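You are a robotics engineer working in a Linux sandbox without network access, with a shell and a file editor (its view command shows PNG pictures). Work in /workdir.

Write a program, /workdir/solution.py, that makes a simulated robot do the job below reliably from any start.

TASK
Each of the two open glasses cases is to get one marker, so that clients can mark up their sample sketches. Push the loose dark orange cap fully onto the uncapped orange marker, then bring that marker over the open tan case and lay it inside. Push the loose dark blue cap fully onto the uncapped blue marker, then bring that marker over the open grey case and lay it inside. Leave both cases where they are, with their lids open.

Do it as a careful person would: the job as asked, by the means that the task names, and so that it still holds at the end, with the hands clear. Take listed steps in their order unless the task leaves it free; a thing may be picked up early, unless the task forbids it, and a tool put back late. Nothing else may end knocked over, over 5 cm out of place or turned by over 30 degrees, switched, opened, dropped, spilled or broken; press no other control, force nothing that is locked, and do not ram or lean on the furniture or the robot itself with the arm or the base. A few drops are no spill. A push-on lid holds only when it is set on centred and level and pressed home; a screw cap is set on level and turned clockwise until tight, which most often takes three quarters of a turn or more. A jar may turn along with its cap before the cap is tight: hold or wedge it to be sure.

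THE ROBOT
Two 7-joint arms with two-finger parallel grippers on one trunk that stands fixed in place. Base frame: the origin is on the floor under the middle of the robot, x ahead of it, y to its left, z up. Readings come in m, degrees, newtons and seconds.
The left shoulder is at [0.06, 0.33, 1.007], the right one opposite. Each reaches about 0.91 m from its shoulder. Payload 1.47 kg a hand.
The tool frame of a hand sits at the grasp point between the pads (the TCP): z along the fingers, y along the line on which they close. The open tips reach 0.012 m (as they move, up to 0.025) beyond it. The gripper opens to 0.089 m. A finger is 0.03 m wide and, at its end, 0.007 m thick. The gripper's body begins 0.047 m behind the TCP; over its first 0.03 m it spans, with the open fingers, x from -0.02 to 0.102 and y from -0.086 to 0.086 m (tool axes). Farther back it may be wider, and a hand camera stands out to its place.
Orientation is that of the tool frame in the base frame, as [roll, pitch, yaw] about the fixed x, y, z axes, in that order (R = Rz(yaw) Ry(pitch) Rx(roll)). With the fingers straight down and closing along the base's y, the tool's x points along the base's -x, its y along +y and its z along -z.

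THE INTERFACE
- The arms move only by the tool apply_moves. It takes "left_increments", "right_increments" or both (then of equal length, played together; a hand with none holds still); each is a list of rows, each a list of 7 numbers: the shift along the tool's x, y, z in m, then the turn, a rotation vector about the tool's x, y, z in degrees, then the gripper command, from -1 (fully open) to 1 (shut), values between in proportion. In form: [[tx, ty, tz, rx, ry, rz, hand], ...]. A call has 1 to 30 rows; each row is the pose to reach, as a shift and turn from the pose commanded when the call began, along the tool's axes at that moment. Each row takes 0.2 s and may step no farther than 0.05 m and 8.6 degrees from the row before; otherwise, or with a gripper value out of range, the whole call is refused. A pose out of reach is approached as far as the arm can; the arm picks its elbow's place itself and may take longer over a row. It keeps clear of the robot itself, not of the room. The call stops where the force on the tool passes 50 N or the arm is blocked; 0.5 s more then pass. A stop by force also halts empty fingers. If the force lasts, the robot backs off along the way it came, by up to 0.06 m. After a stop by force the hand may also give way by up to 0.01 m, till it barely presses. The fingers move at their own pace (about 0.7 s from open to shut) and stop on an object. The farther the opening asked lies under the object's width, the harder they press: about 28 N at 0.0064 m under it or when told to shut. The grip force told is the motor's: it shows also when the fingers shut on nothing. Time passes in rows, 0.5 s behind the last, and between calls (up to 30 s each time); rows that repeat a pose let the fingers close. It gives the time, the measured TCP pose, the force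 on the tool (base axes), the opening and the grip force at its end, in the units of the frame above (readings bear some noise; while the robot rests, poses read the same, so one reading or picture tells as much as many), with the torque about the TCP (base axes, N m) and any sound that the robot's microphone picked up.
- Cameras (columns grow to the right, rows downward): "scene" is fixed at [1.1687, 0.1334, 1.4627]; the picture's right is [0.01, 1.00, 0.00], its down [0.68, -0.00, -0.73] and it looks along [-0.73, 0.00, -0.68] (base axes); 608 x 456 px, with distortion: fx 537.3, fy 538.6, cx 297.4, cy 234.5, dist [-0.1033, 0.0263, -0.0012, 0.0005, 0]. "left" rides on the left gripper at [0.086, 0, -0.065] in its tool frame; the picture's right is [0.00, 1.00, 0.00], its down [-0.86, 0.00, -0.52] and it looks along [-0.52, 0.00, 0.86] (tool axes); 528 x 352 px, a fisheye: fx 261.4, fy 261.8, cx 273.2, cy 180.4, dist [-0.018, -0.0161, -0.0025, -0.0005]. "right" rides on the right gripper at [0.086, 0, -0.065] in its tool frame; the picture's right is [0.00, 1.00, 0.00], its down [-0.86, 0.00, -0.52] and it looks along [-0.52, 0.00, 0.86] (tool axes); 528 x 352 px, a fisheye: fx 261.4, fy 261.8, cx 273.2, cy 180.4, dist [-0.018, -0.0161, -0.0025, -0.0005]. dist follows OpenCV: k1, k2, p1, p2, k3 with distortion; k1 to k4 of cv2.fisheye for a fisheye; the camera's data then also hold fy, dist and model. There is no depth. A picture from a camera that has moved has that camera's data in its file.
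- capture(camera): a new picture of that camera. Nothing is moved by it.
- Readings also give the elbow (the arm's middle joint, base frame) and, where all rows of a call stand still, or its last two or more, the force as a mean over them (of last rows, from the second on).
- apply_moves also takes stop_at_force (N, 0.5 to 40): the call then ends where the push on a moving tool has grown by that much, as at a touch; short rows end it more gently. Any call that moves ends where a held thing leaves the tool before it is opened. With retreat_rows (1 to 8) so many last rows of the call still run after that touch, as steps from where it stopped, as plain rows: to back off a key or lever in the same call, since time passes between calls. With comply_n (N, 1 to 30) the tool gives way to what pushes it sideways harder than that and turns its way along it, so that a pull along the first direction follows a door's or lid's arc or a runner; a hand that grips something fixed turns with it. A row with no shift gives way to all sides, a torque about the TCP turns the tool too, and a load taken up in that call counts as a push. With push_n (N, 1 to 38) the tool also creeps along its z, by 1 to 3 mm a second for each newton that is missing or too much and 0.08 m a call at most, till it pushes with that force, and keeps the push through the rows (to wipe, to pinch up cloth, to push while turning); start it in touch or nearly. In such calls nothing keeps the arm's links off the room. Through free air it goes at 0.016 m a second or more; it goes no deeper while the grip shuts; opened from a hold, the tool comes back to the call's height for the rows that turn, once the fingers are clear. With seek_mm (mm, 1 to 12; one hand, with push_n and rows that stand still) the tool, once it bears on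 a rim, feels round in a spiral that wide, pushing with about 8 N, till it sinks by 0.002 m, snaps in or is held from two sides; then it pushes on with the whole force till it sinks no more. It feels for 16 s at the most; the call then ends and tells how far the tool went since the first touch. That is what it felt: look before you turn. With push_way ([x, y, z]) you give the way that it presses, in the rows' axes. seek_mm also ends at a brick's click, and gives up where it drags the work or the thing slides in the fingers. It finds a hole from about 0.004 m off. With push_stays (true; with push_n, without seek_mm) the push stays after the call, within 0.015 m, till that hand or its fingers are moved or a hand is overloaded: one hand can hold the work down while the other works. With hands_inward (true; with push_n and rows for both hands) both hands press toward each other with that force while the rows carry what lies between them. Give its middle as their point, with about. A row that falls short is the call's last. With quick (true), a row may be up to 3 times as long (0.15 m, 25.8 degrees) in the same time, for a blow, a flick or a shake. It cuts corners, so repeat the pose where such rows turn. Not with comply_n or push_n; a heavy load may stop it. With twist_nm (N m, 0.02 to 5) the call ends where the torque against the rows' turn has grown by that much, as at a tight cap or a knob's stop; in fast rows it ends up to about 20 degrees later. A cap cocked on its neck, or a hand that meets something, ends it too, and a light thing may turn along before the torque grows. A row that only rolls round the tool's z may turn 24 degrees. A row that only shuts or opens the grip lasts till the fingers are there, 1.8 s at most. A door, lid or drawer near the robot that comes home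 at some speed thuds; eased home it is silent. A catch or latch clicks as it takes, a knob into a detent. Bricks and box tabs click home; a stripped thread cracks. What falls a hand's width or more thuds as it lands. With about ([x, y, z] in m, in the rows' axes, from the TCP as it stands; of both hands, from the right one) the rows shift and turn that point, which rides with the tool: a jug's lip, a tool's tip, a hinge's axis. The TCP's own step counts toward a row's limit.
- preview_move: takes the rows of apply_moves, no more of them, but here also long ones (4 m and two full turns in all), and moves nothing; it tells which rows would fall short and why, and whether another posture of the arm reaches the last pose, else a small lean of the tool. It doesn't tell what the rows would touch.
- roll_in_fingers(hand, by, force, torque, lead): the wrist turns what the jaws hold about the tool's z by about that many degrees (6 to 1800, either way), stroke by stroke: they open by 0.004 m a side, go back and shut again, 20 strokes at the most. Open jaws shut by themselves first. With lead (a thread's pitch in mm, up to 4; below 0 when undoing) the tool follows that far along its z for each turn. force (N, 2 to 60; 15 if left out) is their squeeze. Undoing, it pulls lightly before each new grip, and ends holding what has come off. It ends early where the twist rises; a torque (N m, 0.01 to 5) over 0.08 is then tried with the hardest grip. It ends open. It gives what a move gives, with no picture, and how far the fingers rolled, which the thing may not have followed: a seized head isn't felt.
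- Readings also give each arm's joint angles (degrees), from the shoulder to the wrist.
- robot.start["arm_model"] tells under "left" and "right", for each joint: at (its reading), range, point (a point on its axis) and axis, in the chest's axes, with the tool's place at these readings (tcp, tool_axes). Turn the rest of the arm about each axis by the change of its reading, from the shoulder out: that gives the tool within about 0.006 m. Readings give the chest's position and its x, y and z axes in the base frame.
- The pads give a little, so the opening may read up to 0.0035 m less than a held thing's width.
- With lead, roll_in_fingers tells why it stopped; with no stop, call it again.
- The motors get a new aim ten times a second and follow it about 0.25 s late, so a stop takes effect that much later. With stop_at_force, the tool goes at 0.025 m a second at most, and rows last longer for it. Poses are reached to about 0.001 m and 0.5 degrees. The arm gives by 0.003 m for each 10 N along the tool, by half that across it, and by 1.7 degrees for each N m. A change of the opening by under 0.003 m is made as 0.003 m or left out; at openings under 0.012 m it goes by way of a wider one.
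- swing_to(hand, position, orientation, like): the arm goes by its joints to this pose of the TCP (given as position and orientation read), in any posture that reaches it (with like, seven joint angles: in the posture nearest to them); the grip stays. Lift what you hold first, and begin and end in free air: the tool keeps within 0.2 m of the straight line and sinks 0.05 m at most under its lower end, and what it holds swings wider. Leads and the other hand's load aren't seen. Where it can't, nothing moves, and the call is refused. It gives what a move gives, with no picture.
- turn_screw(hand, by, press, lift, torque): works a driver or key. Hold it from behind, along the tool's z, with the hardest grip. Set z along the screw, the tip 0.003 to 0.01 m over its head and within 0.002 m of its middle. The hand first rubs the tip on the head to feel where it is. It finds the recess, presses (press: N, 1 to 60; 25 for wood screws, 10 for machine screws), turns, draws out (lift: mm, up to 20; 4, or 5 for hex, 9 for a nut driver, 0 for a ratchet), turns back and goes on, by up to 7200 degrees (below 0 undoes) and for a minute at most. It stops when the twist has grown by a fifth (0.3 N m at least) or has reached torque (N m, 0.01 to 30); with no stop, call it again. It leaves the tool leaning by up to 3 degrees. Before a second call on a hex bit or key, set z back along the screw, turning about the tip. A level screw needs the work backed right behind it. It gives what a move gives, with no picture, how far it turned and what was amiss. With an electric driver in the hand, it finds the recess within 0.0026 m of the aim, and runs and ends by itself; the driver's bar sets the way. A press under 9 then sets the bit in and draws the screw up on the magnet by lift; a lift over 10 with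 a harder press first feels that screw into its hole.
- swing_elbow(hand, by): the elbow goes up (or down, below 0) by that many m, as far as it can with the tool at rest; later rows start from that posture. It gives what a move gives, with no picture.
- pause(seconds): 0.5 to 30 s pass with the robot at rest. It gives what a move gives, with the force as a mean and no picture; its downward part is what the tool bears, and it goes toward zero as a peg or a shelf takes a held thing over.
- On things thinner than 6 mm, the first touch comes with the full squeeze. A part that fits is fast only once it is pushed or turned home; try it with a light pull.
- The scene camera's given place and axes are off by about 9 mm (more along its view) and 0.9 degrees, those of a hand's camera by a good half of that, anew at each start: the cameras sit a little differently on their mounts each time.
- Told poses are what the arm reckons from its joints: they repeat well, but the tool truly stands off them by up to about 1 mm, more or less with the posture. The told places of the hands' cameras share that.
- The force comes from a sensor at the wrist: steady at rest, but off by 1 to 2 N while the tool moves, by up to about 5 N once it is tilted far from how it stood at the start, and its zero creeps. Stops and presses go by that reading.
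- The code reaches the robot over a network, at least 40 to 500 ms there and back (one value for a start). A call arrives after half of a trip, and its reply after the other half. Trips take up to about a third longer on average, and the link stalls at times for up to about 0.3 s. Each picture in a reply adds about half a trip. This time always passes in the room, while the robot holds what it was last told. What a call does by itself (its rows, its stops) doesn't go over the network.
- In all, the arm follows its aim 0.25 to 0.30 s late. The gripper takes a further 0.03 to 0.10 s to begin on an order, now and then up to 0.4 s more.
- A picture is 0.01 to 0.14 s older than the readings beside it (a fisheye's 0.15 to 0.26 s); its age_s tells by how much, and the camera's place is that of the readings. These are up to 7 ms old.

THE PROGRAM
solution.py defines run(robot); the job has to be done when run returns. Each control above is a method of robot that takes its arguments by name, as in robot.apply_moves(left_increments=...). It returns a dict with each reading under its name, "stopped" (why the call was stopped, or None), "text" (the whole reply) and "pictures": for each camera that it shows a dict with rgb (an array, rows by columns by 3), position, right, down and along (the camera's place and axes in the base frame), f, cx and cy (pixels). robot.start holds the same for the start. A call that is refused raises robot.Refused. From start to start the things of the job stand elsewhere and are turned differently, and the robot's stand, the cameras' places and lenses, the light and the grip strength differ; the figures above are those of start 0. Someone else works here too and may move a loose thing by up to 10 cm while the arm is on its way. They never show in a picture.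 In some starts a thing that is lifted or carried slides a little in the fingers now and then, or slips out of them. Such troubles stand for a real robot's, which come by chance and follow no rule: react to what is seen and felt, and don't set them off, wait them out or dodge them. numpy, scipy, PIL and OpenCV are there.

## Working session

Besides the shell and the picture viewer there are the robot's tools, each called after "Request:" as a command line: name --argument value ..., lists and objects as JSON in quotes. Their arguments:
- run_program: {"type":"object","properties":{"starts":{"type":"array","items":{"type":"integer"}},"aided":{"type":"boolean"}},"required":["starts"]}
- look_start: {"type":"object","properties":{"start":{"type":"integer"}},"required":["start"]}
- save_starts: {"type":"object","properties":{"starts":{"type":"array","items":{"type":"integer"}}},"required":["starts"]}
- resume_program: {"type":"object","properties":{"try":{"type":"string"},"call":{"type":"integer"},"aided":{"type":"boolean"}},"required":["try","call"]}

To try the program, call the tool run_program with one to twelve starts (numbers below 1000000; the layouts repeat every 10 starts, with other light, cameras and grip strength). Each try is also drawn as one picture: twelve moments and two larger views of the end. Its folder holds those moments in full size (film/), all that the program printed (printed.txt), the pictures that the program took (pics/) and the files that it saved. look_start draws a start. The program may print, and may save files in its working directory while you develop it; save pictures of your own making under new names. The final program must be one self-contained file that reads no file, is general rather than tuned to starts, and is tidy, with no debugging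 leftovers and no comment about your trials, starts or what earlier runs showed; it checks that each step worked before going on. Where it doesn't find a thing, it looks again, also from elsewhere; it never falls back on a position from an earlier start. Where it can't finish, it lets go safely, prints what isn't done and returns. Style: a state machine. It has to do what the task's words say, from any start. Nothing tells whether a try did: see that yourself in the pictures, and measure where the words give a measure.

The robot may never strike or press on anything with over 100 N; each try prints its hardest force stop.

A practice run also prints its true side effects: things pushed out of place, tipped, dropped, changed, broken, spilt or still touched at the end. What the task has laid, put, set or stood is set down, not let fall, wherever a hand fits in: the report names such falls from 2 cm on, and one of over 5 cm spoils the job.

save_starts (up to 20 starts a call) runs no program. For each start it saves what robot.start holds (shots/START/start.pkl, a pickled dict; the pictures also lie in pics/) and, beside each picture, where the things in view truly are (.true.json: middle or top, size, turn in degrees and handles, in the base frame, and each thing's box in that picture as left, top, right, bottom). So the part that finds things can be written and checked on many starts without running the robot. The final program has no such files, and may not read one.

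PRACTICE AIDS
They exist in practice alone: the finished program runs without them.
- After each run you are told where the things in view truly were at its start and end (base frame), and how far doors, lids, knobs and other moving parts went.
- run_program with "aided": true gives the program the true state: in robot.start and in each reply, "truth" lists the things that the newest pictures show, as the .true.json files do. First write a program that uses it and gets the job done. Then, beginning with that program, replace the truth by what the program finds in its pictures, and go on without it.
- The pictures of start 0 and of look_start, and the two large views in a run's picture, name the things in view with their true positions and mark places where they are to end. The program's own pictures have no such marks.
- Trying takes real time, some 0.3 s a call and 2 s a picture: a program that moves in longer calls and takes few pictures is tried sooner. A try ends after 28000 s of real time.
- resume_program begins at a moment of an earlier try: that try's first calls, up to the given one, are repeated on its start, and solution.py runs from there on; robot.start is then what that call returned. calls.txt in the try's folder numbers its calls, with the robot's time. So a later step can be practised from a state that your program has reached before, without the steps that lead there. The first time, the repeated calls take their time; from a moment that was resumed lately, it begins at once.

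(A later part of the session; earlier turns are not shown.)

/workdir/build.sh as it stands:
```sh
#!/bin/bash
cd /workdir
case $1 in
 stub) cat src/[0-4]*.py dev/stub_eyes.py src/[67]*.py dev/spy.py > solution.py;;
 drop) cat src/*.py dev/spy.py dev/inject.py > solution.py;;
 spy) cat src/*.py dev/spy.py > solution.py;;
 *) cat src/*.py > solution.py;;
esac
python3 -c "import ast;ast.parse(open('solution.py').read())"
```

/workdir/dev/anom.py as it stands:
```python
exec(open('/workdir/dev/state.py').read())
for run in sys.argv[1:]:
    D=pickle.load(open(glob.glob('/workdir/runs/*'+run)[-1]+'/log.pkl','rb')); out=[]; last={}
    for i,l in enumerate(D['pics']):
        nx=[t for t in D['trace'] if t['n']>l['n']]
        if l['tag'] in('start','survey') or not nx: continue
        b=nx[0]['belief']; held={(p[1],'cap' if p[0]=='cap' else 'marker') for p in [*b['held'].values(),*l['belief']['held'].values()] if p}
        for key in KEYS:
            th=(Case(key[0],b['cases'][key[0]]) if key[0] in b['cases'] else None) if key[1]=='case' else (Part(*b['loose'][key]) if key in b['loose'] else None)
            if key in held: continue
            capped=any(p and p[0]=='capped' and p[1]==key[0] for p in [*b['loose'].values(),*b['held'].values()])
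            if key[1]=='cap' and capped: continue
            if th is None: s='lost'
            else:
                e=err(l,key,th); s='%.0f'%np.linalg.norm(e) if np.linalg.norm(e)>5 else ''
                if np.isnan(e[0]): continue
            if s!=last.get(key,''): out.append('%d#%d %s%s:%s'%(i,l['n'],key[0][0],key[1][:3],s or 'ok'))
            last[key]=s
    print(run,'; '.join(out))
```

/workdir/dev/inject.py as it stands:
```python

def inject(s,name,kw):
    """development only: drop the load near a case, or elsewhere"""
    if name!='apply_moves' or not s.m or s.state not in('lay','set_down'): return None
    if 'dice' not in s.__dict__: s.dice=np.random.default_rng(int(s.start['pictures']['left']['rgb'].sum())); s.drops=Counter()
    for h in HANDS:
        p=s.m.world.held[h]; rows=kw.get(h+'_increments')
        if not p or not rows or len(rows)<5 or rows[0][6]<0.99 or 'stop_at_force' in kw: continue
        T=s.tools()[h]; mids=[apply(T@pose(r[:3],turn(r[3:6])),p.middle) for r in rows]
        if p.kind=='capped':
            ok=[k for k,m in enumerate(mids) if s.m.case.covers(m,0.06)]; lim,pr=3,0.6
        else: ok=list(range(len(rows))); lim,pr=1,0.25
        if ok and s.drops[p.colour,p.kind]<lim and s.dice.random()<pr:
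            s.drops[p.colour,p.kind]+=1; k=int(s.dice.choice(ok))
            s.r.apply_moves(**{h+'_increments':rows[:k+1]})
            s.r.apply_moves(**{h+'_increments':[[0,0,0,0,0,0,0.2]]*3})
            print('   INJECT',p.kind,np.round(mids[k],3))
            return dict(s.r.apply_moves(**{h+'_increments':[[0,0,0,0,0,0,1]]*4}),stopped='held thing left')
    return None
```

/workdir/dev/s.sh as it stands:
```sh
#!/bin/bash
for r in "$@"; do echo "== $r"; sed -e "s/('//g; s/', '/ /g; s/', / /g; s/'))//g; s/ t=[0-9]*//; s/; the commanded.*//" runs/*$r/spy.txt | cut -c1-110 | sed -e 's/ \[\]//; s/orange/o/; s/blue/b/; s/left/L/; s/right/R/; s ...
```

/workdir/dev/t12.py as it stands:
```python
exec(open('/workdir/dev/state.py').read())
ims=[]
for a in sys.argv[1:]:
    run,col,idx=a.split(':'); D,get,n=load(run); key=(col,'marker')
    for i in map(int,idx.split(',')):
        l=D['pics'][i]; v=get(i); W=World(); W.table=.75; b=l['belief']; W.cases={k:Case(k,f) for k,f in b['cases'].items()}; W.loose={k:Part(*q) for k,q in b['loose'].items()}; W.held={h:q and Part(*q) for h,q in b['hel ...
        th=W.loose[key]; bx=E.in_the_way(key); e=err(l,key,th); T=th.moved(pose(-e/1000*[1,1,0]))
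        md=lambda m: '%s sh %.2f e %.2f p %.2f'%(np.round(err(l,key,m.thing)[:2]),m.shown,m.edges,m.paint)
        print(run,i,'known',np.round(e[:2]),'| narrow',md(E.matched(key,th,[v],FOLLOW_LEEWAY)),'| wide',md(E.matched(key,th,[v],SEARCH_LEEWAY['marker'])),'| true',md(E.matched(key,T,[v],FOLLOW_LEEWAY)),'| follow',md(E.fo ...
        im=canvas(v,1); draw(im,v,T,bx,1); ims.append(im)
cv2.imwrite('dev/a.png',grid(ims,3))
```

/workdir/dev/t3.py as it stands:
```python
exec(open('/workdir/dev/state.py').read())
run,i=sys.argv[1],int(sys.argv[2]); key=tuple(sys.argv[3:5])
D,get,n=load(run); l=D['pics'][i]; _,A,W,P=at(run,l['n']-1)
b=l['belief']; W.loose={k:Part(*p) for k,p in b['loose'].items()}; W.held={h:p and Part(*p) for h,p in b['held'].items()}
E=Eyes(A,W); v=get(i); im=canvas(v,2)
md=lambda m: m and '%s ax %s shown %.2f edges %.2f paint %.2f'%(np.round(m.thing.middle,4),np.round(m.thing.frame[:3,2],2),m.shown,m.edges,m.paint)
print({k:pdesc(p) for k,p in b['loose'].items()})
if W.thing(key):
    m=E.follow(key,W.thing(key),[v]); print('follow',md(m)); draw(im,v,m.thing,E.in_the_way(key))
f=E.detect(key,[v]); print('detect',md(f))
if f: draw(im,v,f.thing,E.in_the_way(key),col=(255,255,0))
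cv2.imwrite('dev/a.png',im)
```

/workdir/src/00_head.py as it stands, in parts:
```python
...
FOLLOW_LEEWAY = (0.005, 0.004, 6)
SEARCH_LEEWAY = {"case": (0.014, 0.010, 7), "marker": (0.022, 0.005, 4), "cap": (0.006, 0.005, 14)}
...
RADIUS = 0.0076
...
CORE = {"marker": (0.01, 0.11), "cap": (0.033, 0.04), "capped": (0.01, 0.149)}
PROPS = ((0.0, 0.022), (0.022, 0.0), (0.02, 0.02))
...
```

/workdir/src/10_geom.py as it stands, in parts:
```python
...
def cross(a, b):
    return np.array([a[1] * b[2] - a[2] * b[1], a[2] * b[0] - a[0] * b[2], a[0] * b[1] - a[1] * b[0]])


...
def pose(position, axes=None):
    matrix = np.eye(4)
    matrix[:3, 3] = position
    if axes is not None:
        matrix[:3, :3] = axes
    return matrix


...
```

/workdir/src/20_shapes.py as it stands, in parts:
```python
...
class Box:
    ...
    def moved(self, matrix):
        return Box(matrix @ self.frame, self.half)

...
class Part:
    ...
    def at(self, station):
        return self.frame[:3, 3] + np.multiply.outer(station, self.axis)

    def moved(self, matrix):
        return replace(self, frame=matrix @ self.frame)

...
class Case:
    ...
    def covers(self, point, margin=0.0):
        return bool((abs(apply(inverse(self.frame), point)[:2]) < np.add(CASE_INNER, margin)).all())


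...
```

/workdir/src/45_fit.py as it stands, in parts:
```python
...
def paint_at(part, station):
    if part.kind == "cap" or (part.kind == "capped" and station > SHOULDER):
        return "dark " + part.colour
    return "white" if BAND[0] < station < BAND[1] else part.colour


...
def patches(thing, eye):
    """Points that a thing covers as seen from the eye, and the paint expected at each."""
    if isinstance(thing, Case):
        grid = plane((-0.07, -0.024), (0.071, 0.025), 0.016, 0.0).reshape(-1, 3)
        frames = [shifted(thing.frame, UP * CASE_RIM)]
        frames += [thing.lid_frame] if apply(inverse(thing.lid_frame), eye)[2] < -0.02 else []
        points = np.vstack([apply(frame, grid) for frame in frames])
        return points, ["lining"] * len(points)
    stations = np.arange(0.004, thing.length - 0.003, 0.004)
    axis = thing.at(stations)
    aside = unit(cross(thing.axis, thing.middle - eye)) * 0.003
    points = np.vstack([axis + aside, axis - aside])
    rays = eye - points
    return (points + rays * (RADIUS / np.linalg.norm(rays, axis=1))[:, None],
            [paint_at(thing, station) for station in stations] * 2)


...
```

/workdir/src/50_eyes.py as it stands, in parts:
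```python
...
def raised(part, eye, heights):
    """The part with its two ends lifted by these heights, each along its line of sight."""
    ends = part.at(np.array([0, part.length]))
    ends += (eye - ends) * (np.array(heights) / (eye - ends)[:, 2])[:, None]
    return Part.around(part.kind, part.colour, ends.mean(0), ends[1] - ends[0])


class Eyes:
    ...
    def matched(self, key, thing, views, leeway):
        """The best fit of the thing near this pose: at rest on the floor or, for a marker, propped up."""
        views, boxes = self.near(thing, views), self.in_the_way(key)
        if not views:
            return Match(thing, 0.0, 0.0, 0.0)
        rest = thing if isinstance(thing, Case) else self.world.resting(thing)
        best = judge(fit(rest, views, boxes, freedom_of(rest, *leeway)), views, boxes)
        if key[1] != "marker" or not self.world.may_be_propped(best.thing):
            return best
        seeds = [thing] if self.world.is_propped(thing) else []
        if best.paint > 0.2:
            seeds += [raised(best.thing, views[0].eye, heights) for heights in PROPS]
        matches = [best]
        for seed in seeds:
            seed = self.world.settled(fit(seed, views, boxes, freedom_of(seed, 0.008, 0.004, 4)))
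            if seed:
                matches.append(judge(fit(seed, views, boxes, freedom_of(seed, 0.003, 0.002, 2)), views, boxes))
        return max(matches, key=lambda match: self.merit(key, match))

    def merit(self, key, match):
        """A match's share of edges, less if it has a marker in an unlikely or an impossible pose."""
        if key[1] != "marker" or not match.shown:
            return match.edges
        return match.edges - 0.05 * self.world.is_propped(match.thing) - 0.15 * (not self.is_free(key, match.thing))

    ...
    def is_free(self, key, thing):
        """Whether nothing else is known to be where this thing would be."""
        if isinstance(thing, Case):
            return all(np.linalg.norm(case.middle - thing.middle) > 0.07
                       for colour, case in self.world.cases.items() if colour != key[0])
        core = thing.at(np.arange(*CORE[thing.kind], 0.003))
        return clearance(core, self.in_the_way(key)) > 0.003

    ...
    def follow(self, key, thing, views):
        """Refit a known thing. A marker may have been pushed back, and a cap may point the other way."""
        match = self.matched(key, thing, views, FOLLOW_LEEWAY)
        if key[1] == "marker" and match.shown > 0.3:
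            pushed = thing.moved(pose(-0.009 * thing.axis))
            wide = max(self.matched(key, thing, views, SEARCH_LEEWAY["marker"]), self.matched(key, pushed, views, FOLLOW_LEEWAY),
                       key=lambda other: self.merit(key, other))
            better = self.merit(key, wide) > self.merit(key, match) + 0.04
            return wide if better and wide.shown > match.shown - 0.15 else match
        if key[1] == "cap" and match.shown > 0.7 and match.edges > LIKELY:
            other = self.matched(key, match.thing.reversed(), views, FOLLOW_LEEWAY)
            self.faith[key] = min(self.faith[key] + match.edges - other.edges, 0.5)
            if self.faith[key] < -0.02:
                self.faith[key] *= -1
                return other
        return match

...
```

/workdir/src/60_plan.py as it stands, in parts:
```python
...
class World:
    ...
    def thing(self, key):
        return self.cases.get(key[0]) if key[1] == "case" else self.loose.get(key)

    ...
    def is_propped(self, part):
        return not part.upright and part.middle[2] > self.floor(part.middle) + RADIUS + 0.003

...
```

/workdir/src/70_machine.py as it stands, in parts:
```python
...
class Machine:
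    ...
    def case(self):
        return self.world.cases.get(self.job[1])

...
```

```bash
cd /workdir && export OMP_NUM_THREADS=1 OPENBLAS_NUM_THREADS=1 && python3 dev/t8.py 014_start38 orange 49; python3 dev/t12.py 014_start38:orange:49 ; cp dev/a.png dev/b.png; python3 dev/t3.py 017_start53 88 blue cap; python3 - <<'E'
import cv2,numpy as np
a=cv2.imread('/workdir/dev/a.png'); b=cv2.resize(cv2.imread('/workdir/dev/b.png')[:,:528],(1056,704)); cv2.imwrite('/workdir/dev/a.png',cv2.resize(np.hstack([b,a]),None,fx=.75,fy=.75,interpolation=cv2.INTER_AREA))
E
```

```text
49 true [[-79, 0, 10], [79, 0, 10]] sh 0.36 e 0.81 p 0.52 case err [-1.2 -2.7  0. ]
   flat [[-77, 2, 10], [81, 1, 10]] sh 0.34 e 0.80 p 0.50 True
   prop [[-94, 8, 6], [52, -44, 35]] [[-98, 7, 8], [49, -44, 35]] sh 0.26 e 0.76 p 0.50
   prop [[-84, -34, 30], [69, -1, 11]] [[-85, -35, 31], [67, -1, 10]] sh 0.43 e 0.93 p 0.54
   prop [[-106, -33, 30], [52, -34, 30]] [[-107, -35, 29], [51, -34, 31]] sh 0.29 e 0.86 p 0.45
   follow [[-85, -35, 31], [67, -1, 10]] sh 0.43 e 0.93 p 0.54
014_start38 49 known [0. 0.] | narrow [ 10. -18.] sh 0.43 e 0.93 p 0.54 | wide [ 10. -18.] sh 0.43 e 0.94 p 0.54 | true [ 10. -18.] sh 0.43 e 0.93 p 0.54 | follow [ 10. -18.] sh 0.43 e 0.93 p 0.54
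{('orange', 'marker'): 'capped [0.6906 0.1644 0.7596] ax [-0.18 -0.98  0.  ]', ('blue', 'marker'): 'marker [ 0.5606 -0.0207  0.7576] ax [-0. -1.  0.]', ('blue', 'cap'): 'cap [ 0.5599 -0.0843  0.7569] ax [-0.02 -1.   -0.04]'}
follow [ 0.5602 -0.0834  0.7569] ax [-0.03 -1.   -0.04] shown 0.25 edges 0.84 paint 0.94
detect [ 0.56   -0.0792  0.7695] ax [0. 0. 1.] shown 0.88 edges 0.80 paint 0.71
```

View /workdir/dev/a.png

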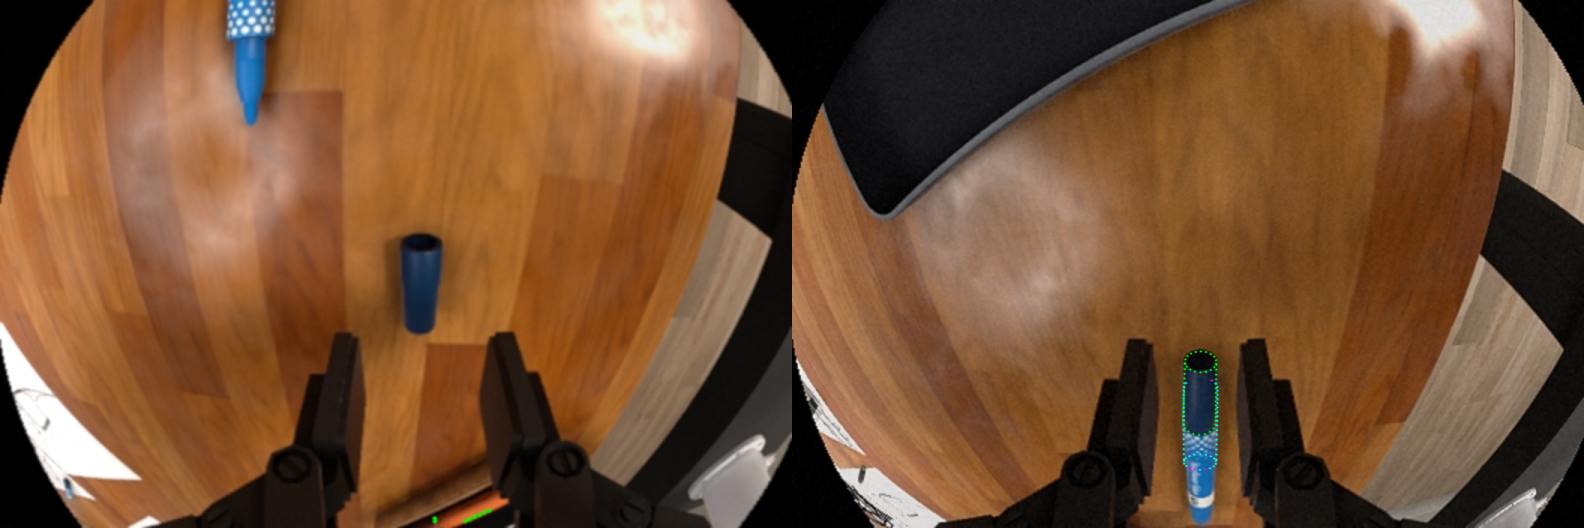

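```bash
cd /workdir && export OMP_NUM_THREADS=1 OPENBLAS_NUM_THREADS=1 && python3 - <<'E'
p='src/45_fit.py'; s=open(p).read()
s=s.replace('''    rays = eye - points
    return (points + rays * (RADIUS / np.linalg.norm(rays, axis=1))[:, None],
            [paint_at(thing, station) for station in stations] * 2)''','''    rays = eye - points
    across = np.maximum(np.linalg.norm(np.cross(rays, thing.axis), axis=1), np.linalg.norm(rays, axis=1) / 2)
    return points + rays * (RADIUS / across)[:, None], [paint_at(thing, station) for station in stations] * 2''')
open(p,'w').write(s)
p='src/50_eyes.py'; s=open(p).read()
s=s.replace('''        core = thing.at(np.arange(*CORE[thing.kind], 0.003))
''','''        core = thing.at(np.arange(*((0.0, thing.length) if thing.upright else CORE[thing.kind]), 0.003))
''')
s=s.replace('''        seeds = [thing] if self.world.is_propped(thing) else []
        if best.paint > 0.2:
            seeds += [raised(best.thing, views[0].eye, heights) for heights in PROPS]
        matches = [best]
''','''        matches, seeds = [best], [thing] if self.world.is_propped(thing) else []
        if best.shown > 0.6 and best.paint > 0.2:
            seeds += [raised(best.thing, views[0].eye, heights) for heights in PROPS]
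        elif seeds:
            matches = []
''')
s=s.replace("        return max(matches, key=lambda match: self.merit(key, match))\n","        return max(matches, key=lambda match: self.merit(key, match), default=best)\n")
open(p,'w').write(s)
E
python3 dev/t3.py 017_start53 88 blue cap; (python3 dev/replay.py 014_start38:90 014_start36:90 014_start37:90 013_start30:90 013_start32:90 013_start35:90 >/tmp/f1 2>&1 & python3 dev/replay.py 017_start53:100 017_start52:90 017_start46:90 016_start50:90 012_start26:90 012_start33:90  > /tmp/f2 2>&1; wait); cat /tmp/f1 /tmp/f2
```

```text
{('orange', 'marker'): 'capped [0.6906 0.1644 0.7596] ax [-0.18 -0.98  0.  ]', ('blue', 'marker'): 'marker [ 0.5606 -0.0207  0.7576] ax [-0. -1.  0.]', ('blue', 'cap'): 'cap [ 0.5599 -0.0843  0.7569] ax [-0.02 -1.   -0.04]'}
follow [ 0.5602 -0.0834  0.7569] ax [-0.03 -1.   -0.04] shown 1.00 edges 0.84 paint 0.98
detect [ 0.5601 -0.0836  0.7569] ax [-0.02 -1.   -0.04] shown 1.00 edges 0.85 paint 0.98
014_start38 0.9s/pic err [1.2 1.7] 
014_start36 0.9s/pic err [1.  1.6] 54 b marker none; 60 b marker ok
014_start37 0.8s/pic err [0.7 1.3] 61 b marker off 4; 64 b marker ok
013_start30 0.8s/pic err [1.4 3. ] 13 b marker off 4; 14 b marker ok; 15 grip marker [ 0 -5 -1]->[ 0 -2  1]; 21 o marker off 5; 21 o cap off 4; 22 o marker ok; 22 o cap ok; 35 o cap off 4; 46 o marker off 5; 47 grip capped [ 0 -4  0]->[ 0 -2  2]; 49 t case off 4; 49 o marker ok; 69 b marker off 16; 70 b marker off 7; 77 b marker ok
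013_start32 0.9s/pic err [1.1 2.1] 37 o marker off 5; 38 o marker off 11; 39 o marker ok
013_start35 0.7s/pic err [0.7 1.5] 29 o marker off 4; 30 o marker ok; 37 grip capped [0 0 1]->[0 0 0]; 43 grip marker [ 0 -1  1]->[ 0 -1  0]; 60 b marker off 6; 61 b marker ok; 71 grip capped [0 0 0]->[0 0 0]
017_start53 0.9s/pic err [0.7 1.1] 
017_start52 0.7s/pic err [0.6 1.2] 
017_start46 0.8s/pic err [0.7 1.3] 62 b marker off 4; 63 b marker ok
016_start50 0.9s/pic err [0.7 1.3] 16 o cap none; 18 o cap ok; 29 o marker off 4; 30 o marker ok
012_start26 0.7s/pic err [0.7 1.3] 
012_start33 1.0s/pic err [1.2 2.1] 
```

```bash
cd /workdir && export OMP_NUM_THREADS=1 OPENBLAS_NUM_THREADS=1 && python3 dev/t12.py 013_start30:blue:68,69,70 013_start32:orange:36,37,38; python3 dev/anom.py 013_start30 013_start32; dev/s.sh 013_start30 013_start32
```

```text
013_start30 68 known [-0. -1.] | narrow [-0. -1.] sh 0.56 e 0.86 p 0.76 | wide [-0.  4.] sh 0.50 e 0.81 p 0.79 | true [-0. -1.] sh 0.56 e 0.85 p 0.76 | follow [-0. -1.] sh 0.56 e 0.86 p 0.76
013_start30 69 known [ -0. -15.] | narrow [  0. -16.] sh 0.64 e 0.76 p 0.62 | wide [  0. -16.] sh 0.64 e 0.77 p 0.62 | true [ 0. -1.] sh 0.53 e 0.87 p 0.75 | follow [  0. -16.] sh 0.64 e 0.76 p 0.62
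013_start30 70 known [  0. -15.] | narrow [ -0. -15.] sh 0.69 e 0.73 p 0.68 | wide [ -0. -16.] sh 0.69 e 0.73 p 0.68 | true [-0. -0.] sh 0.58 e 0.92 p 0.78 | follow [-0. -4.] sh 0.61 e 0.84 p 0.77
013_start32 36 known [-1. -0.] | narrow [-1. -0.] sh 0.53 e 0.66 p 0.88 | wide [-1. -0.] sh 0.53 e 0.65 p 0.88 | true [-1. -0.] sh 0.53 e 0.65 p 0.88 | follow [-1. -0.] sh 0.53 e 0.66 p 0.88
013_start32 37 known [-1.  2.] | narrow [-0. -0.] sh 0.58 e 0.65 p 0.87 | wide [-0. -2.] sh 0.56 e 0.61 p 0.91 | true [-0. -0.] sh 0.58 e 0.66 p 0.87 | follow [-0. -0.] sh 0.58 e 0.65 p 0.87
013_start32 38 known [-2. 14.] | narrow [-1. 15.] sh 0.69 e 0.53 p 0.72 | wide [-1. 15.] sh 0.69 e 0.53 p 0.72 | true [-1. -0.] sh 0.58 e 0.67 p 0.88 | follow [-1.  6.] sh 0.64 e 0.59 p 0.83
013_start30 21#72 omar:5; 22#77 omar:ok; 69#289 bmar:15; 71#299 bmar:ok
013_start32 13#38 ocap:165; 14#42 ocap:ok; 15#46 ocap:165; 16#50 ocap:ok; 17#54 ocap:165; 18#58 ocap:ok; 19#62 ocap:165; 20#65 ocap:ok; 21#68 ocap:165; 22#71 ocap:ok; 38#134 omar:15; 39#137 omar:14; 40#144 omar:ok; 71#291 bmar:8; 72#294 bmar:ok
== 013_start30
9 take L o m;24 sd;The o m slipped out of the L hand.;28 search;32 take L o m;43 sd;53 take L o cap;62 sd;72 take L o cap;77 take L o cap;87 sd;96 slip_on;121 press;129 press;156 take L o m;169 lay;The o m slipped out of the L hand.;173 search;177 take L o m;186 lay;197 take R b m;210 sd;219 take R b cap;230 sd;The b cap slipped out of the R hand.;234 search;240 take R b cap;254 sd;264 slip_on;292 press;300 press;332 take R b m;345 lay;
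== 013_start32
9 take L o m;22 sd;32 take L o cap;38 take L o cap;42 take L o cap;46 take L o cap;50 take L o cap;54 take L o cap;58 take L o cap;62 take L o cap;65 take L o cap;68 take L o cap;71 take L o cap;81 sd;91 take L o cap;103 sd;112 slip_on;137 press;145 press;180 take L o m;193 lay;204 take R b m;217 sd;226 take L b cap;240 sd;249 take L b cap;260 sd;270 slip_on;294 press;328 take R b m;340 lay;
```

View /workdir/dev/a.png

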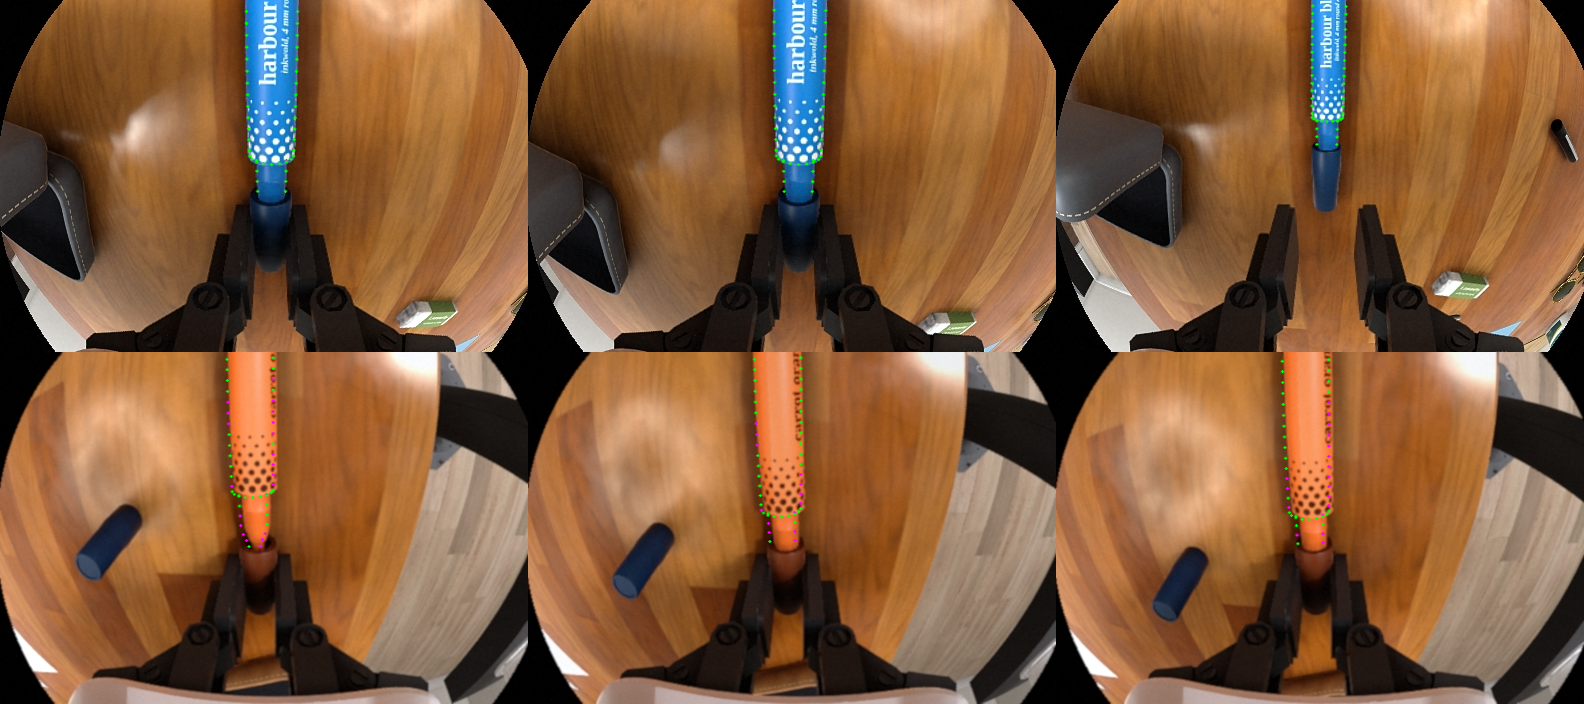

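```bash
cd /workdir && export OMP_NUM_THREADS=1 OPENBLAS_NUM_THREADS=1 && python3 - <<'E'
p='src/50_eyes.py'; s=open(p).read()
old=s[s.index('''            pushed = thing.moved('''):s.index('''            better = self.merit''')]
new='''            others = [self.matched(key, thing.moved(pose(-back * thing.axis)), views, FOLLOW_LEEWAY)
                      for back in (0.005, 0.010, 0.015) if thing.kind == "marker"]
            wide = max([self.matched(key, thing, views, SEARCH_LEEWAY["marker"]), *others], key=lambda m: self.merit(key, m))
'''
s=s.replace(old,new)
open(p,'w').write(s)
p='dev/inject.py'; s=open(p).read()
s=s.replace("if s.m.case.covers(m,0.06)]; lim,pr=3,0.6","if s.m.case.covers(m,0.03) and m[2]<0.85]; lim,pr=2,0.7").replace("lim,pr=1,0.25","lim,pr=1,0.12")
open(p,'w').write(s)
E
python3 dev/t12.py 013_start30:blue:68,69,70 013_start32:orange:36,37,38 | sed 's/| narrow.*| follow/follow/'; ./build.sh drop
```

```text
013_start30 68 known [-0. -1.] follow [-0. -1.] sh 0.56 e 0.86 p 0.76
013_start30 69 known [ -0. -15.] follow [ 0. -1.] sh 0.53 e 0.87 p 0.75
013_start30 70 known [  0. -15.] follow [-0. -0.] sh 0.58 e 0.92 p 0.78
013_start32 36 known [-1. -0.] follow [-1. -0.] sh 0.53 e 0.66 p 0.88
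013_start32 37 known [-1.  2.] follow [-0. -0.] sh 0.58 e 0.65 p 0.87
013_start32 38 known [-2. 14.] follow [-1. -4.] sh 0.56 e 0.63 p 0.92
```

Request:
run_program --starts '[44,45,47,48,49,51]' --aided true

```text
start 44: the program ran to its end; ended at 674 s after 375 calls; force stops 0; side effects: none; picture: runs/018_start44/film.png
truly, at the start (base frame, m): carrot orange marker middle [0.695, -0.03, 0.758], turned -90.0 degrees; tan case top [0.577, 0.305, 0.752], turned 152.0 degrees; harbour blue marker middle [0.625, -0.08, 0.758], turned -90.0 degrees; grey case top [0.54, -0.221, 0.752], turned -90.0 degrees; tan case lid middle [0.548, 0.251, 0.808], turned to 100.0 degrees (shut 0.0, open 100.0); grey case lid middle [0.601, -0.221, 0.808], turned to 100.0 degrees (shut 0.0, open 100.0); grey glasses case middle [0.54, -0.221, 0.761], turned -90.0 degrees; harbour blue marker cap middle [0.58, 0.06, 0.769], turned -90.0 degrees; tan glasses case middle [0.577, 0.305, 0.761], turned 152.0 degrees; carrot orange marker cap middle [0.68, 0.05, 0.769], turned -90.0 degrees
truly, at the end (base frame, m): carrot orange marker middle [0.569, 0.303, 0.76], turned -118.0 degrees; tan case top [0.574, 0.301, 0.752], turned 152.0 degrees; harbour blue marker middle [0.538, -0.216, 0.76], turned 179.0 degrees; grey case top [0.542, -0.22, 0.752], turned -91.0 degrees; tan case lid middle [0.545, 0.247, 0.808], turned to 100.0 degrees (shut 0.0, open 100.0); grey case lid middle [0.603, -0.22, 0.808], turned to 100.0 degrees (shut 0.0, open 100.0); carrot orange marker cap middle [0.626, 0.274, 0.76], turned -118.0 degrees; tan glasses case middle [0.574, 0.301, 0.761], turned 152.0 degrees; harbour blue marker cap middle [0.537, -0.279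, 0.76], turned 179.0 degrees; grey glasses case middle [0.542, -0.22, 0.761], turned -91.0 degrees; eraser middle [0.83, -0.31, 0.756], turned -20.0 degrees; caliper slide middle [0.827, -0.416, 0.753], slid to 0.0 (shut 0.0, open 0.15); caliper middle [0.824, -0.484, 0.752], turned -90.0 degrees; black felt pen cap middle [0.886, -0.162, 0.757], turned -120.0 degrees
truly, parts that move: tan case lid turns from 0 (shut) to 100 (open) degrees: 100 at the start, 100 to 100 on the way, 100 at the end; grey case lid turns from 0 (shut) to 100 (open) degrees: 100 at the start, 100 to 100 on the way, 100 at the end; caliper slide slides from 0 (shut) to 150 (open) mm: 0 at the start, 0 to 0 on the way, 0 at the end; ruler roller turns from 0 (shut) to 360 (open) degrees: 0.1 at the start, 0.1 to 0.1 on the way, 0.1 at the end
{'The orange marker slipped out of t': 2, 'The blue cap slipped out of the le': 1, 'The blue marker slipped out of the': 1, 'Both markers are capped and lie in': 1}

start 45: the program ran to its end; ended at 657 s after 393 calls; force stops 0; side effects: none; picture: runs/018_start45/film.png
truly, at the start (base frame, m): carrot orange marker middle [0.645, -0.03, 0.758], turned -90.0 degrees; tan case top [0.557, 0.189, 0.752], turned 12.0 degrees; harbour blue marker middle [0.575, -0.08, 0.758], turned -90.0 degrees; grey case top [0.501, -0.255, 0.752], turned -2.0 degrees; grey case lid middle [0.503, -0.194, 0.808], turned to 100.0 degrees (shut 0.0, open 100.0); grey glasses case middle [0.501, -0.255, 0.761], turned -2.0 degrees; tan case lid middle [0.544, 0.249, 0.808], turned to 100.0 degrees (shut 0.0, open 100.0); tan glasses case middle [0.557, 0.189, 0.761], turned 12.0 degrees; harbour blue marker cap middle [0.53,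 0.06, 0.769], turned -90.0 degrees; carrot orange marker cap middle [0.63, 0.05, 0.769], turned -90.0 degrees; eraser middle [0.78, -0.31, 0.756], turned -20.0 degrees; black felt pen cap middle [0.836, -0.162, 0.757], turned -120.0 degrees; caliper slide middle [0.777, -0.417, 0.753], slid to 0.0 (shut 0.0, open 0.15)
truly, at the end (base frame, m): carrot orange marker middle [0.552, 0.188, 0.76], turned -78.0 degrees; tan case top [0.556, 0.191, 0.752], turned 12.0 degrees; harbour blue marker middle [0.496, -0.256, 0.76], turned -92.0 degrees; grey case top [0.501, -0.254, 0.752], turned -2.0 degrees; tan case lid middle [0.543, 0.251, 0.808], turned to 100.0 degrees (shut 0.0, open 100.0); harbour blue marker cap middle [0.56, -0.258, 0.76], turned -92.0 degrees; grey case lid middle [0.503, -0.193, 0.808], turned to 100.0 degrees (shut 0.0, open 100.0); grey glasses case middle [0.501, -0.254, 0.761], turned -2.0 degrees; carrot orange marker cap middle [0.614, 0.201, 0.76], turned -78.0 degrees; tan glasses case middle [0.556, 0.191, 0.761], turned 12.0 degrees; eraser middle [0.78, -0.31, 0.756], turned -20.0 degrees; caliper slide middle [0.777, -0.417, 0.753], slid to 0.0 (shut 0.0, open 0.15); caliper middle [0.774, -0.484, 0.752], turned -90.0 degrees; black felt pen cap middle [0.836, -0.162, 0.757], turned -120.0 degrees; sunglasses sketch middle [0.968, 0.286, 0.75], its own corners [[0.794, 0.318, 0.75], [0.893, 0.126, 0.75], [1.141, 0.254, 0.75], [1.042, 0.446, 0.75]], 100% lying open; blank sheet middle [0.834, 0.632, 0.75], its own corners [[0.804, 0.806, 0.75], [0.658, 0.647, 0.75], [0.863, 0.458, 0.75], [1.01, 0.617, 0.75]], 100% lying open
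truly, parts that move: grey case lid turns from 0 (shut) to 100 (open) degrees: 100 at the start, 100 to 100 on the way, 100 at the end; tan case lid turns from 0 (shut) to 100 (open) degrees: 100 at the start, 100 to 100 on the way, 100 at the end; caliper slide slides from 0 (shut) to 150 (open) mm: 0 at the start, 0 to 0 on the way, 0 at the end; ruler roller turns from 0 (shut) to 360 (open) degrees: 0.1 at the start, 0.1 to 0.1 on the way, 0.1 at the end
{'The orange cap slipped out of the ': 1, 'The orange marker slipped out of t': 1, 'The blue marker slipped out of the': 2, 'The blue cap slipped out of the le': 1, 'Both markers are capped and lie in': 1}

start 47: the program ran to its end; ended at 601 s after 304 calls; force stops 0; side effects: none; picture: runs/018_start47/film.png
truly, at the start (base frame, m): carrot orange marker middle [0.645, 0.02, 0.758], turned -90.0 degrees; tan case top [0.642, 0.174, 0.752], turned -11.0 degrees; harbour blue marker middle [0.575, -0.03, 0.758], turned -90.0 degrees; grey case top [0.497, -0.247, 0.752], turned -120.0 degrees; grey case lid middle [0.55, -0.277, 0.808], turned to 100.0 degrees (shut 0.0, open 100.0); grey glasses case middle [0.497, -0.247, 0.761], turned -120.0 degrees; harbour blue marker cap middle [0.53, 0.11, 0.769], turned -90.0 degrees; tan case lid middle [0.654, 0.234, 0.808], turned to 100.0 degrees (shut 0.0, open 100.0); tan glasses case middle [0.642, 0.174, 0.761], turned -11.0 degrees; carrot orange marker cap middle [0.63, 0.1, 0.769], turned -90.0 degrees; eraser middle [0.78, -0.26, 0.756], turned -20.0 degrees; caliper slide middle [0.777, -0.367, 0.753], slid to 0.0 (shut 0.0, open 0.15); caliper middle [0.774, -0.434, 0.752], turned -90.0 degrees; black felt pen cap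 middle [0.836, -0.112, 0.757], turned -120.0 degrees
truly, at the end (base frame, m): carrot orange marker middle [0.636, 0.166, 0.76], turned -101.0 degrees; tan case top [0.642, 0.175, 0.752], turned -11.0 degrees; harbour blue marker middle [0.494, -0.25, 0.76], turned -30.0 degrees; grey case lid middle [0.551, -0.278, 0.808], turned to 100.0 degrees (shut 0.0, open 100.0); tan case lid middle [0.654, 0.235, 0.808], turned to 100.0 degrees (shut 0.0, open 100.0); grey glasses case middle [0.498, -0.248, 0.761], turned -119.0 degrees; harbour blue marker cap middle [0.526, -0.195, 0.76], turned -30.0 degrees; tan glasses case middle [0.642, 0.175, 0.761], turned -11.0 degrees; carrot orange marker cap middle [0.698, 0.154, 0.76], turned -101.0 degrees; caliper slide middle [0.777, -0.367, 0.753], slid to 0.0 (shut 0.0, open 0.15); eraser middle [0.78, -0.26, 0.756], turned -20.0 degrees; caliper middle [0.774, -0.434, 0.752], turned -90.0 degrees; black felt pen cap middle [0.836, -0.112, 0.757], turned -120.0 degrees; sunglasses sketch middle [0.968, 0.336, 0.75], its own corners [[0.794, 0.368, 0.75], [0.893, 0.176, 0.75], [1.141, 0.304, 0.75], [1.042, 0.496, 0.75]], 100% lying open; black felt pen middle [0.981, 0.234, 0.755], turned -49.0 degrees
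truly, parts that move: grey case lid turns from 0 (shut) to 100 (open) degrees: 100 at the start, 100 to 100 on the way, 100 at the end; tan case lid turns from 0 (shut) to 100 (open) degrees: 100 at the start, 100 to 100 on the way, 100 at the end; caliper slide slides from 0 (shut) to 150 (open) mm: 0 at the start, 0 to 0 on the way, 0 at the end; ruler roller turns from 0 (shut) to 360 (open) degrees: 0.1 at the start, 0.1 to 0.1 on the way, 0.1 at the end
{'Both markers are capped and lie in': 1}

start 48: the program ran to its end; ended at 618 s after 349 calls; force stops 0; side effects: none; picture: runs/018_start48/film.png
truly, at the start (base frame, m): carrot orange marker middle [0.595, -0.03, 0.758], turned -90.0 degrees; tan case top [0.423, 0.247, 0.752], turned 53.0 degrees; harbour blue marker middle [0.525, -0.08, 0.758], turned -90.0 degrees; grey case top [0.421, -0.281, 0.752], turned -102.0 degrees; grey case lid middle [0.481, -0.293, 0.808], turned to 100.0 degrees (shut 0.0, open 100.0); tan case lid middle [0.374, 0.283, 0.808], turned to 100.0 degrees (shut 0.0, open 100.0); harbour blue marker cap middle [0.48, 0.06, 0.769], turned -90.0 degrees; tan glasses case middle [0.423, 0.247, 0.761], turned 53.0 degrees; grey glasses case middle [0.421, -0.281, 0.761], turned -102.0 degrees; carrot orange marker cap middle [0.58, 0.05, 0.769], turned -90.0 degrees; eraser middle [0.73, -0.31, 0.756], turned -20.0 degrees; black felt pen cap middle [0.786, -0.162, 0.757], turned -120.0 degrees
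truly, at the end (base frame, m): carrot orange marker middle [0.421, 0.243, 0.76], turned -37.0 degrees; tan case top [0.422, 0.247, 0.752], turned 53.0 degrees; harbour blue marker middle [0.419, -0.285, 0.76], turned -11.0 degrees; grey case top [0.422, -0.282, 0.752], turned -101.0 degrees; grey case lid middle [0.482, -0.294, 0.808], turned to 100.0 degrees (shut 0.0, open 100.0); tan case lid middle [0.373, 0.284, 0.808], turned to 100.0 degrees (shut 0.0, open 100.0); grey glasses case middle [0.422, -0.282, 0.761], turned -101.0 degrees; tan glasses case middle [0.422, 0.247, 0.761], turned 53.0 degrees; harbour blue marker cap middle [0.431, -0.223, 0.76], turned 169.0 degrees; eraser middle [0.73, -0.31, 0.756], turned -20.0 degrees; caliper slide middle [0.727, -0.417, 0.753], slid to 0.0 (shut 0.0, open 0.15); caliper middle [0.724, -0.484, 0.752], turned -90.0 degrees; black felt pen cap middle [0.786, -0.162, 0.757], turned -120.0 degrees; sunglasses sketch middle [0.918, 0.286, 0.75], its own corners [[0.744, 0.318, 0.75], [0.843, 0.126, 0.75], [1.091, 0.254, 0.75], [0.992, 0.446, 0.75]], 100% lying open; blank sheet middle [0.784, 0.632, 0.75], its own corners [[0.754, 0.806, 0.75], [0.608, 0.647, 0.75], [0.813, 0.458, 0.75], [0.96, 0.617, 0.75]], 100% lying open
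truly, parts that move: grey case lid turns from 0 (shut) to 100 (open) degrees: 100 at the start, 100 to 100 on the way, 100 at the end; tan case lid turns from 0 (shut) to 100 (open) degrees: 100 at the start, 100 to 100 on the way, 100 at the end; caliper slide slides from 0 (shut) to 150 (open) mm: 0 at the start, 0 to 0 on the way, 0 at the end; ruler roller turns from 0 (shut) to 360 (open) degrees: 0.1 at the start, 0.1 to 0.1 on the way, 0.1 at the end
{'The orange marker slipped out of t': 1, 'The blue marker slipped out of the': 1, 'Both markers are capped and lie in': 1}

start 49: the program ran to its end; ended at 602 s after 343 calls; force stops 0; side effects: none; picture: runs/018_start49/film.png
truly, at the start (base frame, m): carrot orange marker middle [0.645, -0.03, 0.758], turned -90.0 degrees; tan case top [0.643, 0.296, 0.752], turned 100.0 degrees; harbour blue marker middle [0.575, -0.08, 0.758], turned -90.0 degrees; grey case top [0.615, -0.292, 0.752], turned -174.0 degrees; harbour blue marker cap middle [0.53, 0.06, 0.769], turned -90.0 degrees; tan case lid middle [0.583, 0.285, 0.808], turned to 100.0 degrees (shut 0.0, open 100.0); grey glasses case middle [0.615, -0.292, 0.761], turned -174.0 degrees; grey case lid middle [0.622, -0.353, 0.808], turned to 100.0 degrees (shut 0.0, open 100.0); carrot orange marker cap middle [0.63, 0.05, 0.769], turned -90.0 degrees; tan glasses case middle [0.643, 0.296, 0.761], turned 100.0 degrees
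truly, at the end (base frame, m): carrot orange marker middle [0.638, 0.302, 0.76], turned 13.0 degrees; tan case top [0.64, 0.298, 0.752], turned 103.0 degrees; harbour blue marker middle [0.611, -0.292, 0.76], turned -83.0 degrees; grey case top [0.615, -0.294, 0.752], turned -173.0 degrees; tan case lid middle [0.58, 0.284, 0.808], turned to 100.0 degrees (shut 0.0, open 100.0); grey case lid middle [0.622, -0.354, 0.808], turned to 100.0 degrees (shut 0.0, open 100.0); grey glasses case middle [0.615, -0.294, 0.761], turned -173.0 degrees; tan glasses case middle [0.64, 0.298, 0.761], turned 103.0 degrees; harbour blue marker cap middle [0.674, -0.285, 0.76], turned -83.0 degrees; carrot orange marker cap middle [0.653, 0.24, 0.76], turned 13.0 degrees; eraser middle [0.78, -0.31, 0.756], turned -20.0 degrees; caliper slide middle [0.777, -0.417, 0.753], slid to 0.0 (shut 0.0, open 0.15); caliper middle [0.774, -0.484, 0.752], turned -90.0 degrees; black felt pen cap middle [0.836, -0.162, 0.757], turned -120.0 degrees; sunglasses sketch middle [0.968, 0.286, 0.75], its own corners [[0.794, 0.318, 0.75], [0.893, 0.126, 0.75], [1.141, 0.254, 0.75], [1.042, 0.446, 0.75]], 100% lying open
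truly, parts that move: tan case lid turns from 0 (shut) to 100 (open) degrees: 100 at the start, 100 to 100 on the way, 100 at the end; grey case lid turns from 0 (shut) to 100 (open) degrees: 100 at the start, 100 to 100 on the way, 100 at the end; caliper slide slides from 0 (shut) to 150 (open) mm: 0 at the start, 0 to 0 on the way, 0 at the end; ruler roller turns from 0 (shut) to 360 (open) degrees: 0.1 at the start, 0.1 to 0.1 on the way, 0.1 at the end
{'The orange marker slipped out of t': 2, 'Both markers are capped and lie in': 1}

start 51: the program ran to its end; ended at 618 s after 362 calls; force stops 0; side effects: none; picture: runs/018_start51/film.png
truly, at the start (base frame, m): carrot orange marker middle [0.695, 0.02, 0.758], turned -90.0 degrees; tan case top [0.593, 0.279, 0.752], turned 72.0 degrees; harbour blue marker middle [0.625, -0.03, 0.758], turned -90.0 degrees; grey case top [0.643, -0.177, 0.752], turned -23.0 degrees; tan case lid middle [0.535, 0.297, 0.808], turned to 100.0 degrees (shut 0.0, open 100.0); harbour blue marker cap middle [0.58, 0.11, 0.769], turned -90.0 degrees; tan glasses case middle [0.593, 0.279, 0.761], turned 72.0 degrees; carrot orange marker cap middle [0.68, 0.1, 0.769], turned -90.0 degrees; grey case lid middle [0.667, -0.121, 0.808], turned to 100.0 degrees (shut 0.0, open 100.0); grey glasses case middle [0.643, -0.177, 0.761], turned -23.0 degrees
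truly, at the end (base frame, m): carrot orange marker middle [0.587, 0.276, 0.76], turned 162.0 degrees; tan case top [0.588, 0.28, 0.752], turned 72.0 degrees; harbour blue marker middle [0.639, -0.177, 0.76], turned -113.0 degrees; grey case top [0.643, -0.176, 0.752], turned -23.0 degrees; tan case lid middle [0.53, 0.299, 0.808], turned to 100.0 degrees (shut 0.0, open 100.0); carrot orange marker cap middle [0.606, 0.337, 0.76], turned -18.0 degrees; tan glasses case middle [0.588, 0.28, 0.761], turned 72.0 degrees; harbour blue marker cap middle [0.697, -0.202, 0.76], turned -121.0 degrees; grey glasses case middle [0.643, -0.176, 0.761], turned -23.0 degrees; grey case lid middle [0.667, -0.12, 0.808], turned to 100.0 degrees (shut 0.0, open 100.0); caliper slide middle [0.827, -0.366, 0.753], slid to 0.0 (shut 0.0, open 0.15); eraser middle [0.83, -0.26, 0.756], turned -20.0 degrees; caliper middle [0.824, -0.434, 0.752], turned -90.0 degrees; black felt pen cap middle [0.886, -0.112, 0.757], turned -120.0 degrees; lens cloth middle [0.97, -0.5, 0.75], its own corners [[0.89, -0.43, 0.75], [0.9, -0.58, 0.75], [1.05, -0.57, 0.75], [1.04, -0.42, 0.75]], 100% lying open; sunglasses sketch middle [1.018, 0.336, 0.75], its own corners [[0.844, 0.368, 0.75], [0.943, 0.176, 0.75], [1.191, 0.304, 0.75], [1.092, 0.496, 0.75]], 100% lying open
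truly, parts that move: tan case lid turns from 0 (shut) to 100 (open) degrees: 100 at the start, 100 to 100 on the way, 100 at the end; grey case lid turns from 0 (shut) to 100 (open) degrees: 100 at the start, 100 to 100 on the way, 100 at the end; caliper slide slides from 0 (shut) to 150 (open) mm: 0 at the start, 0 to 0 on the way, 0 at the end; ruler roller turns from 0 (shut) to 360 (open) degrees: 0.1 at the start, 0.1 to 0.1 on the way, 0.1 at the end
{'The orange marker slipped out of t': 2, 'Both markers are capped and lie in': 1}
```

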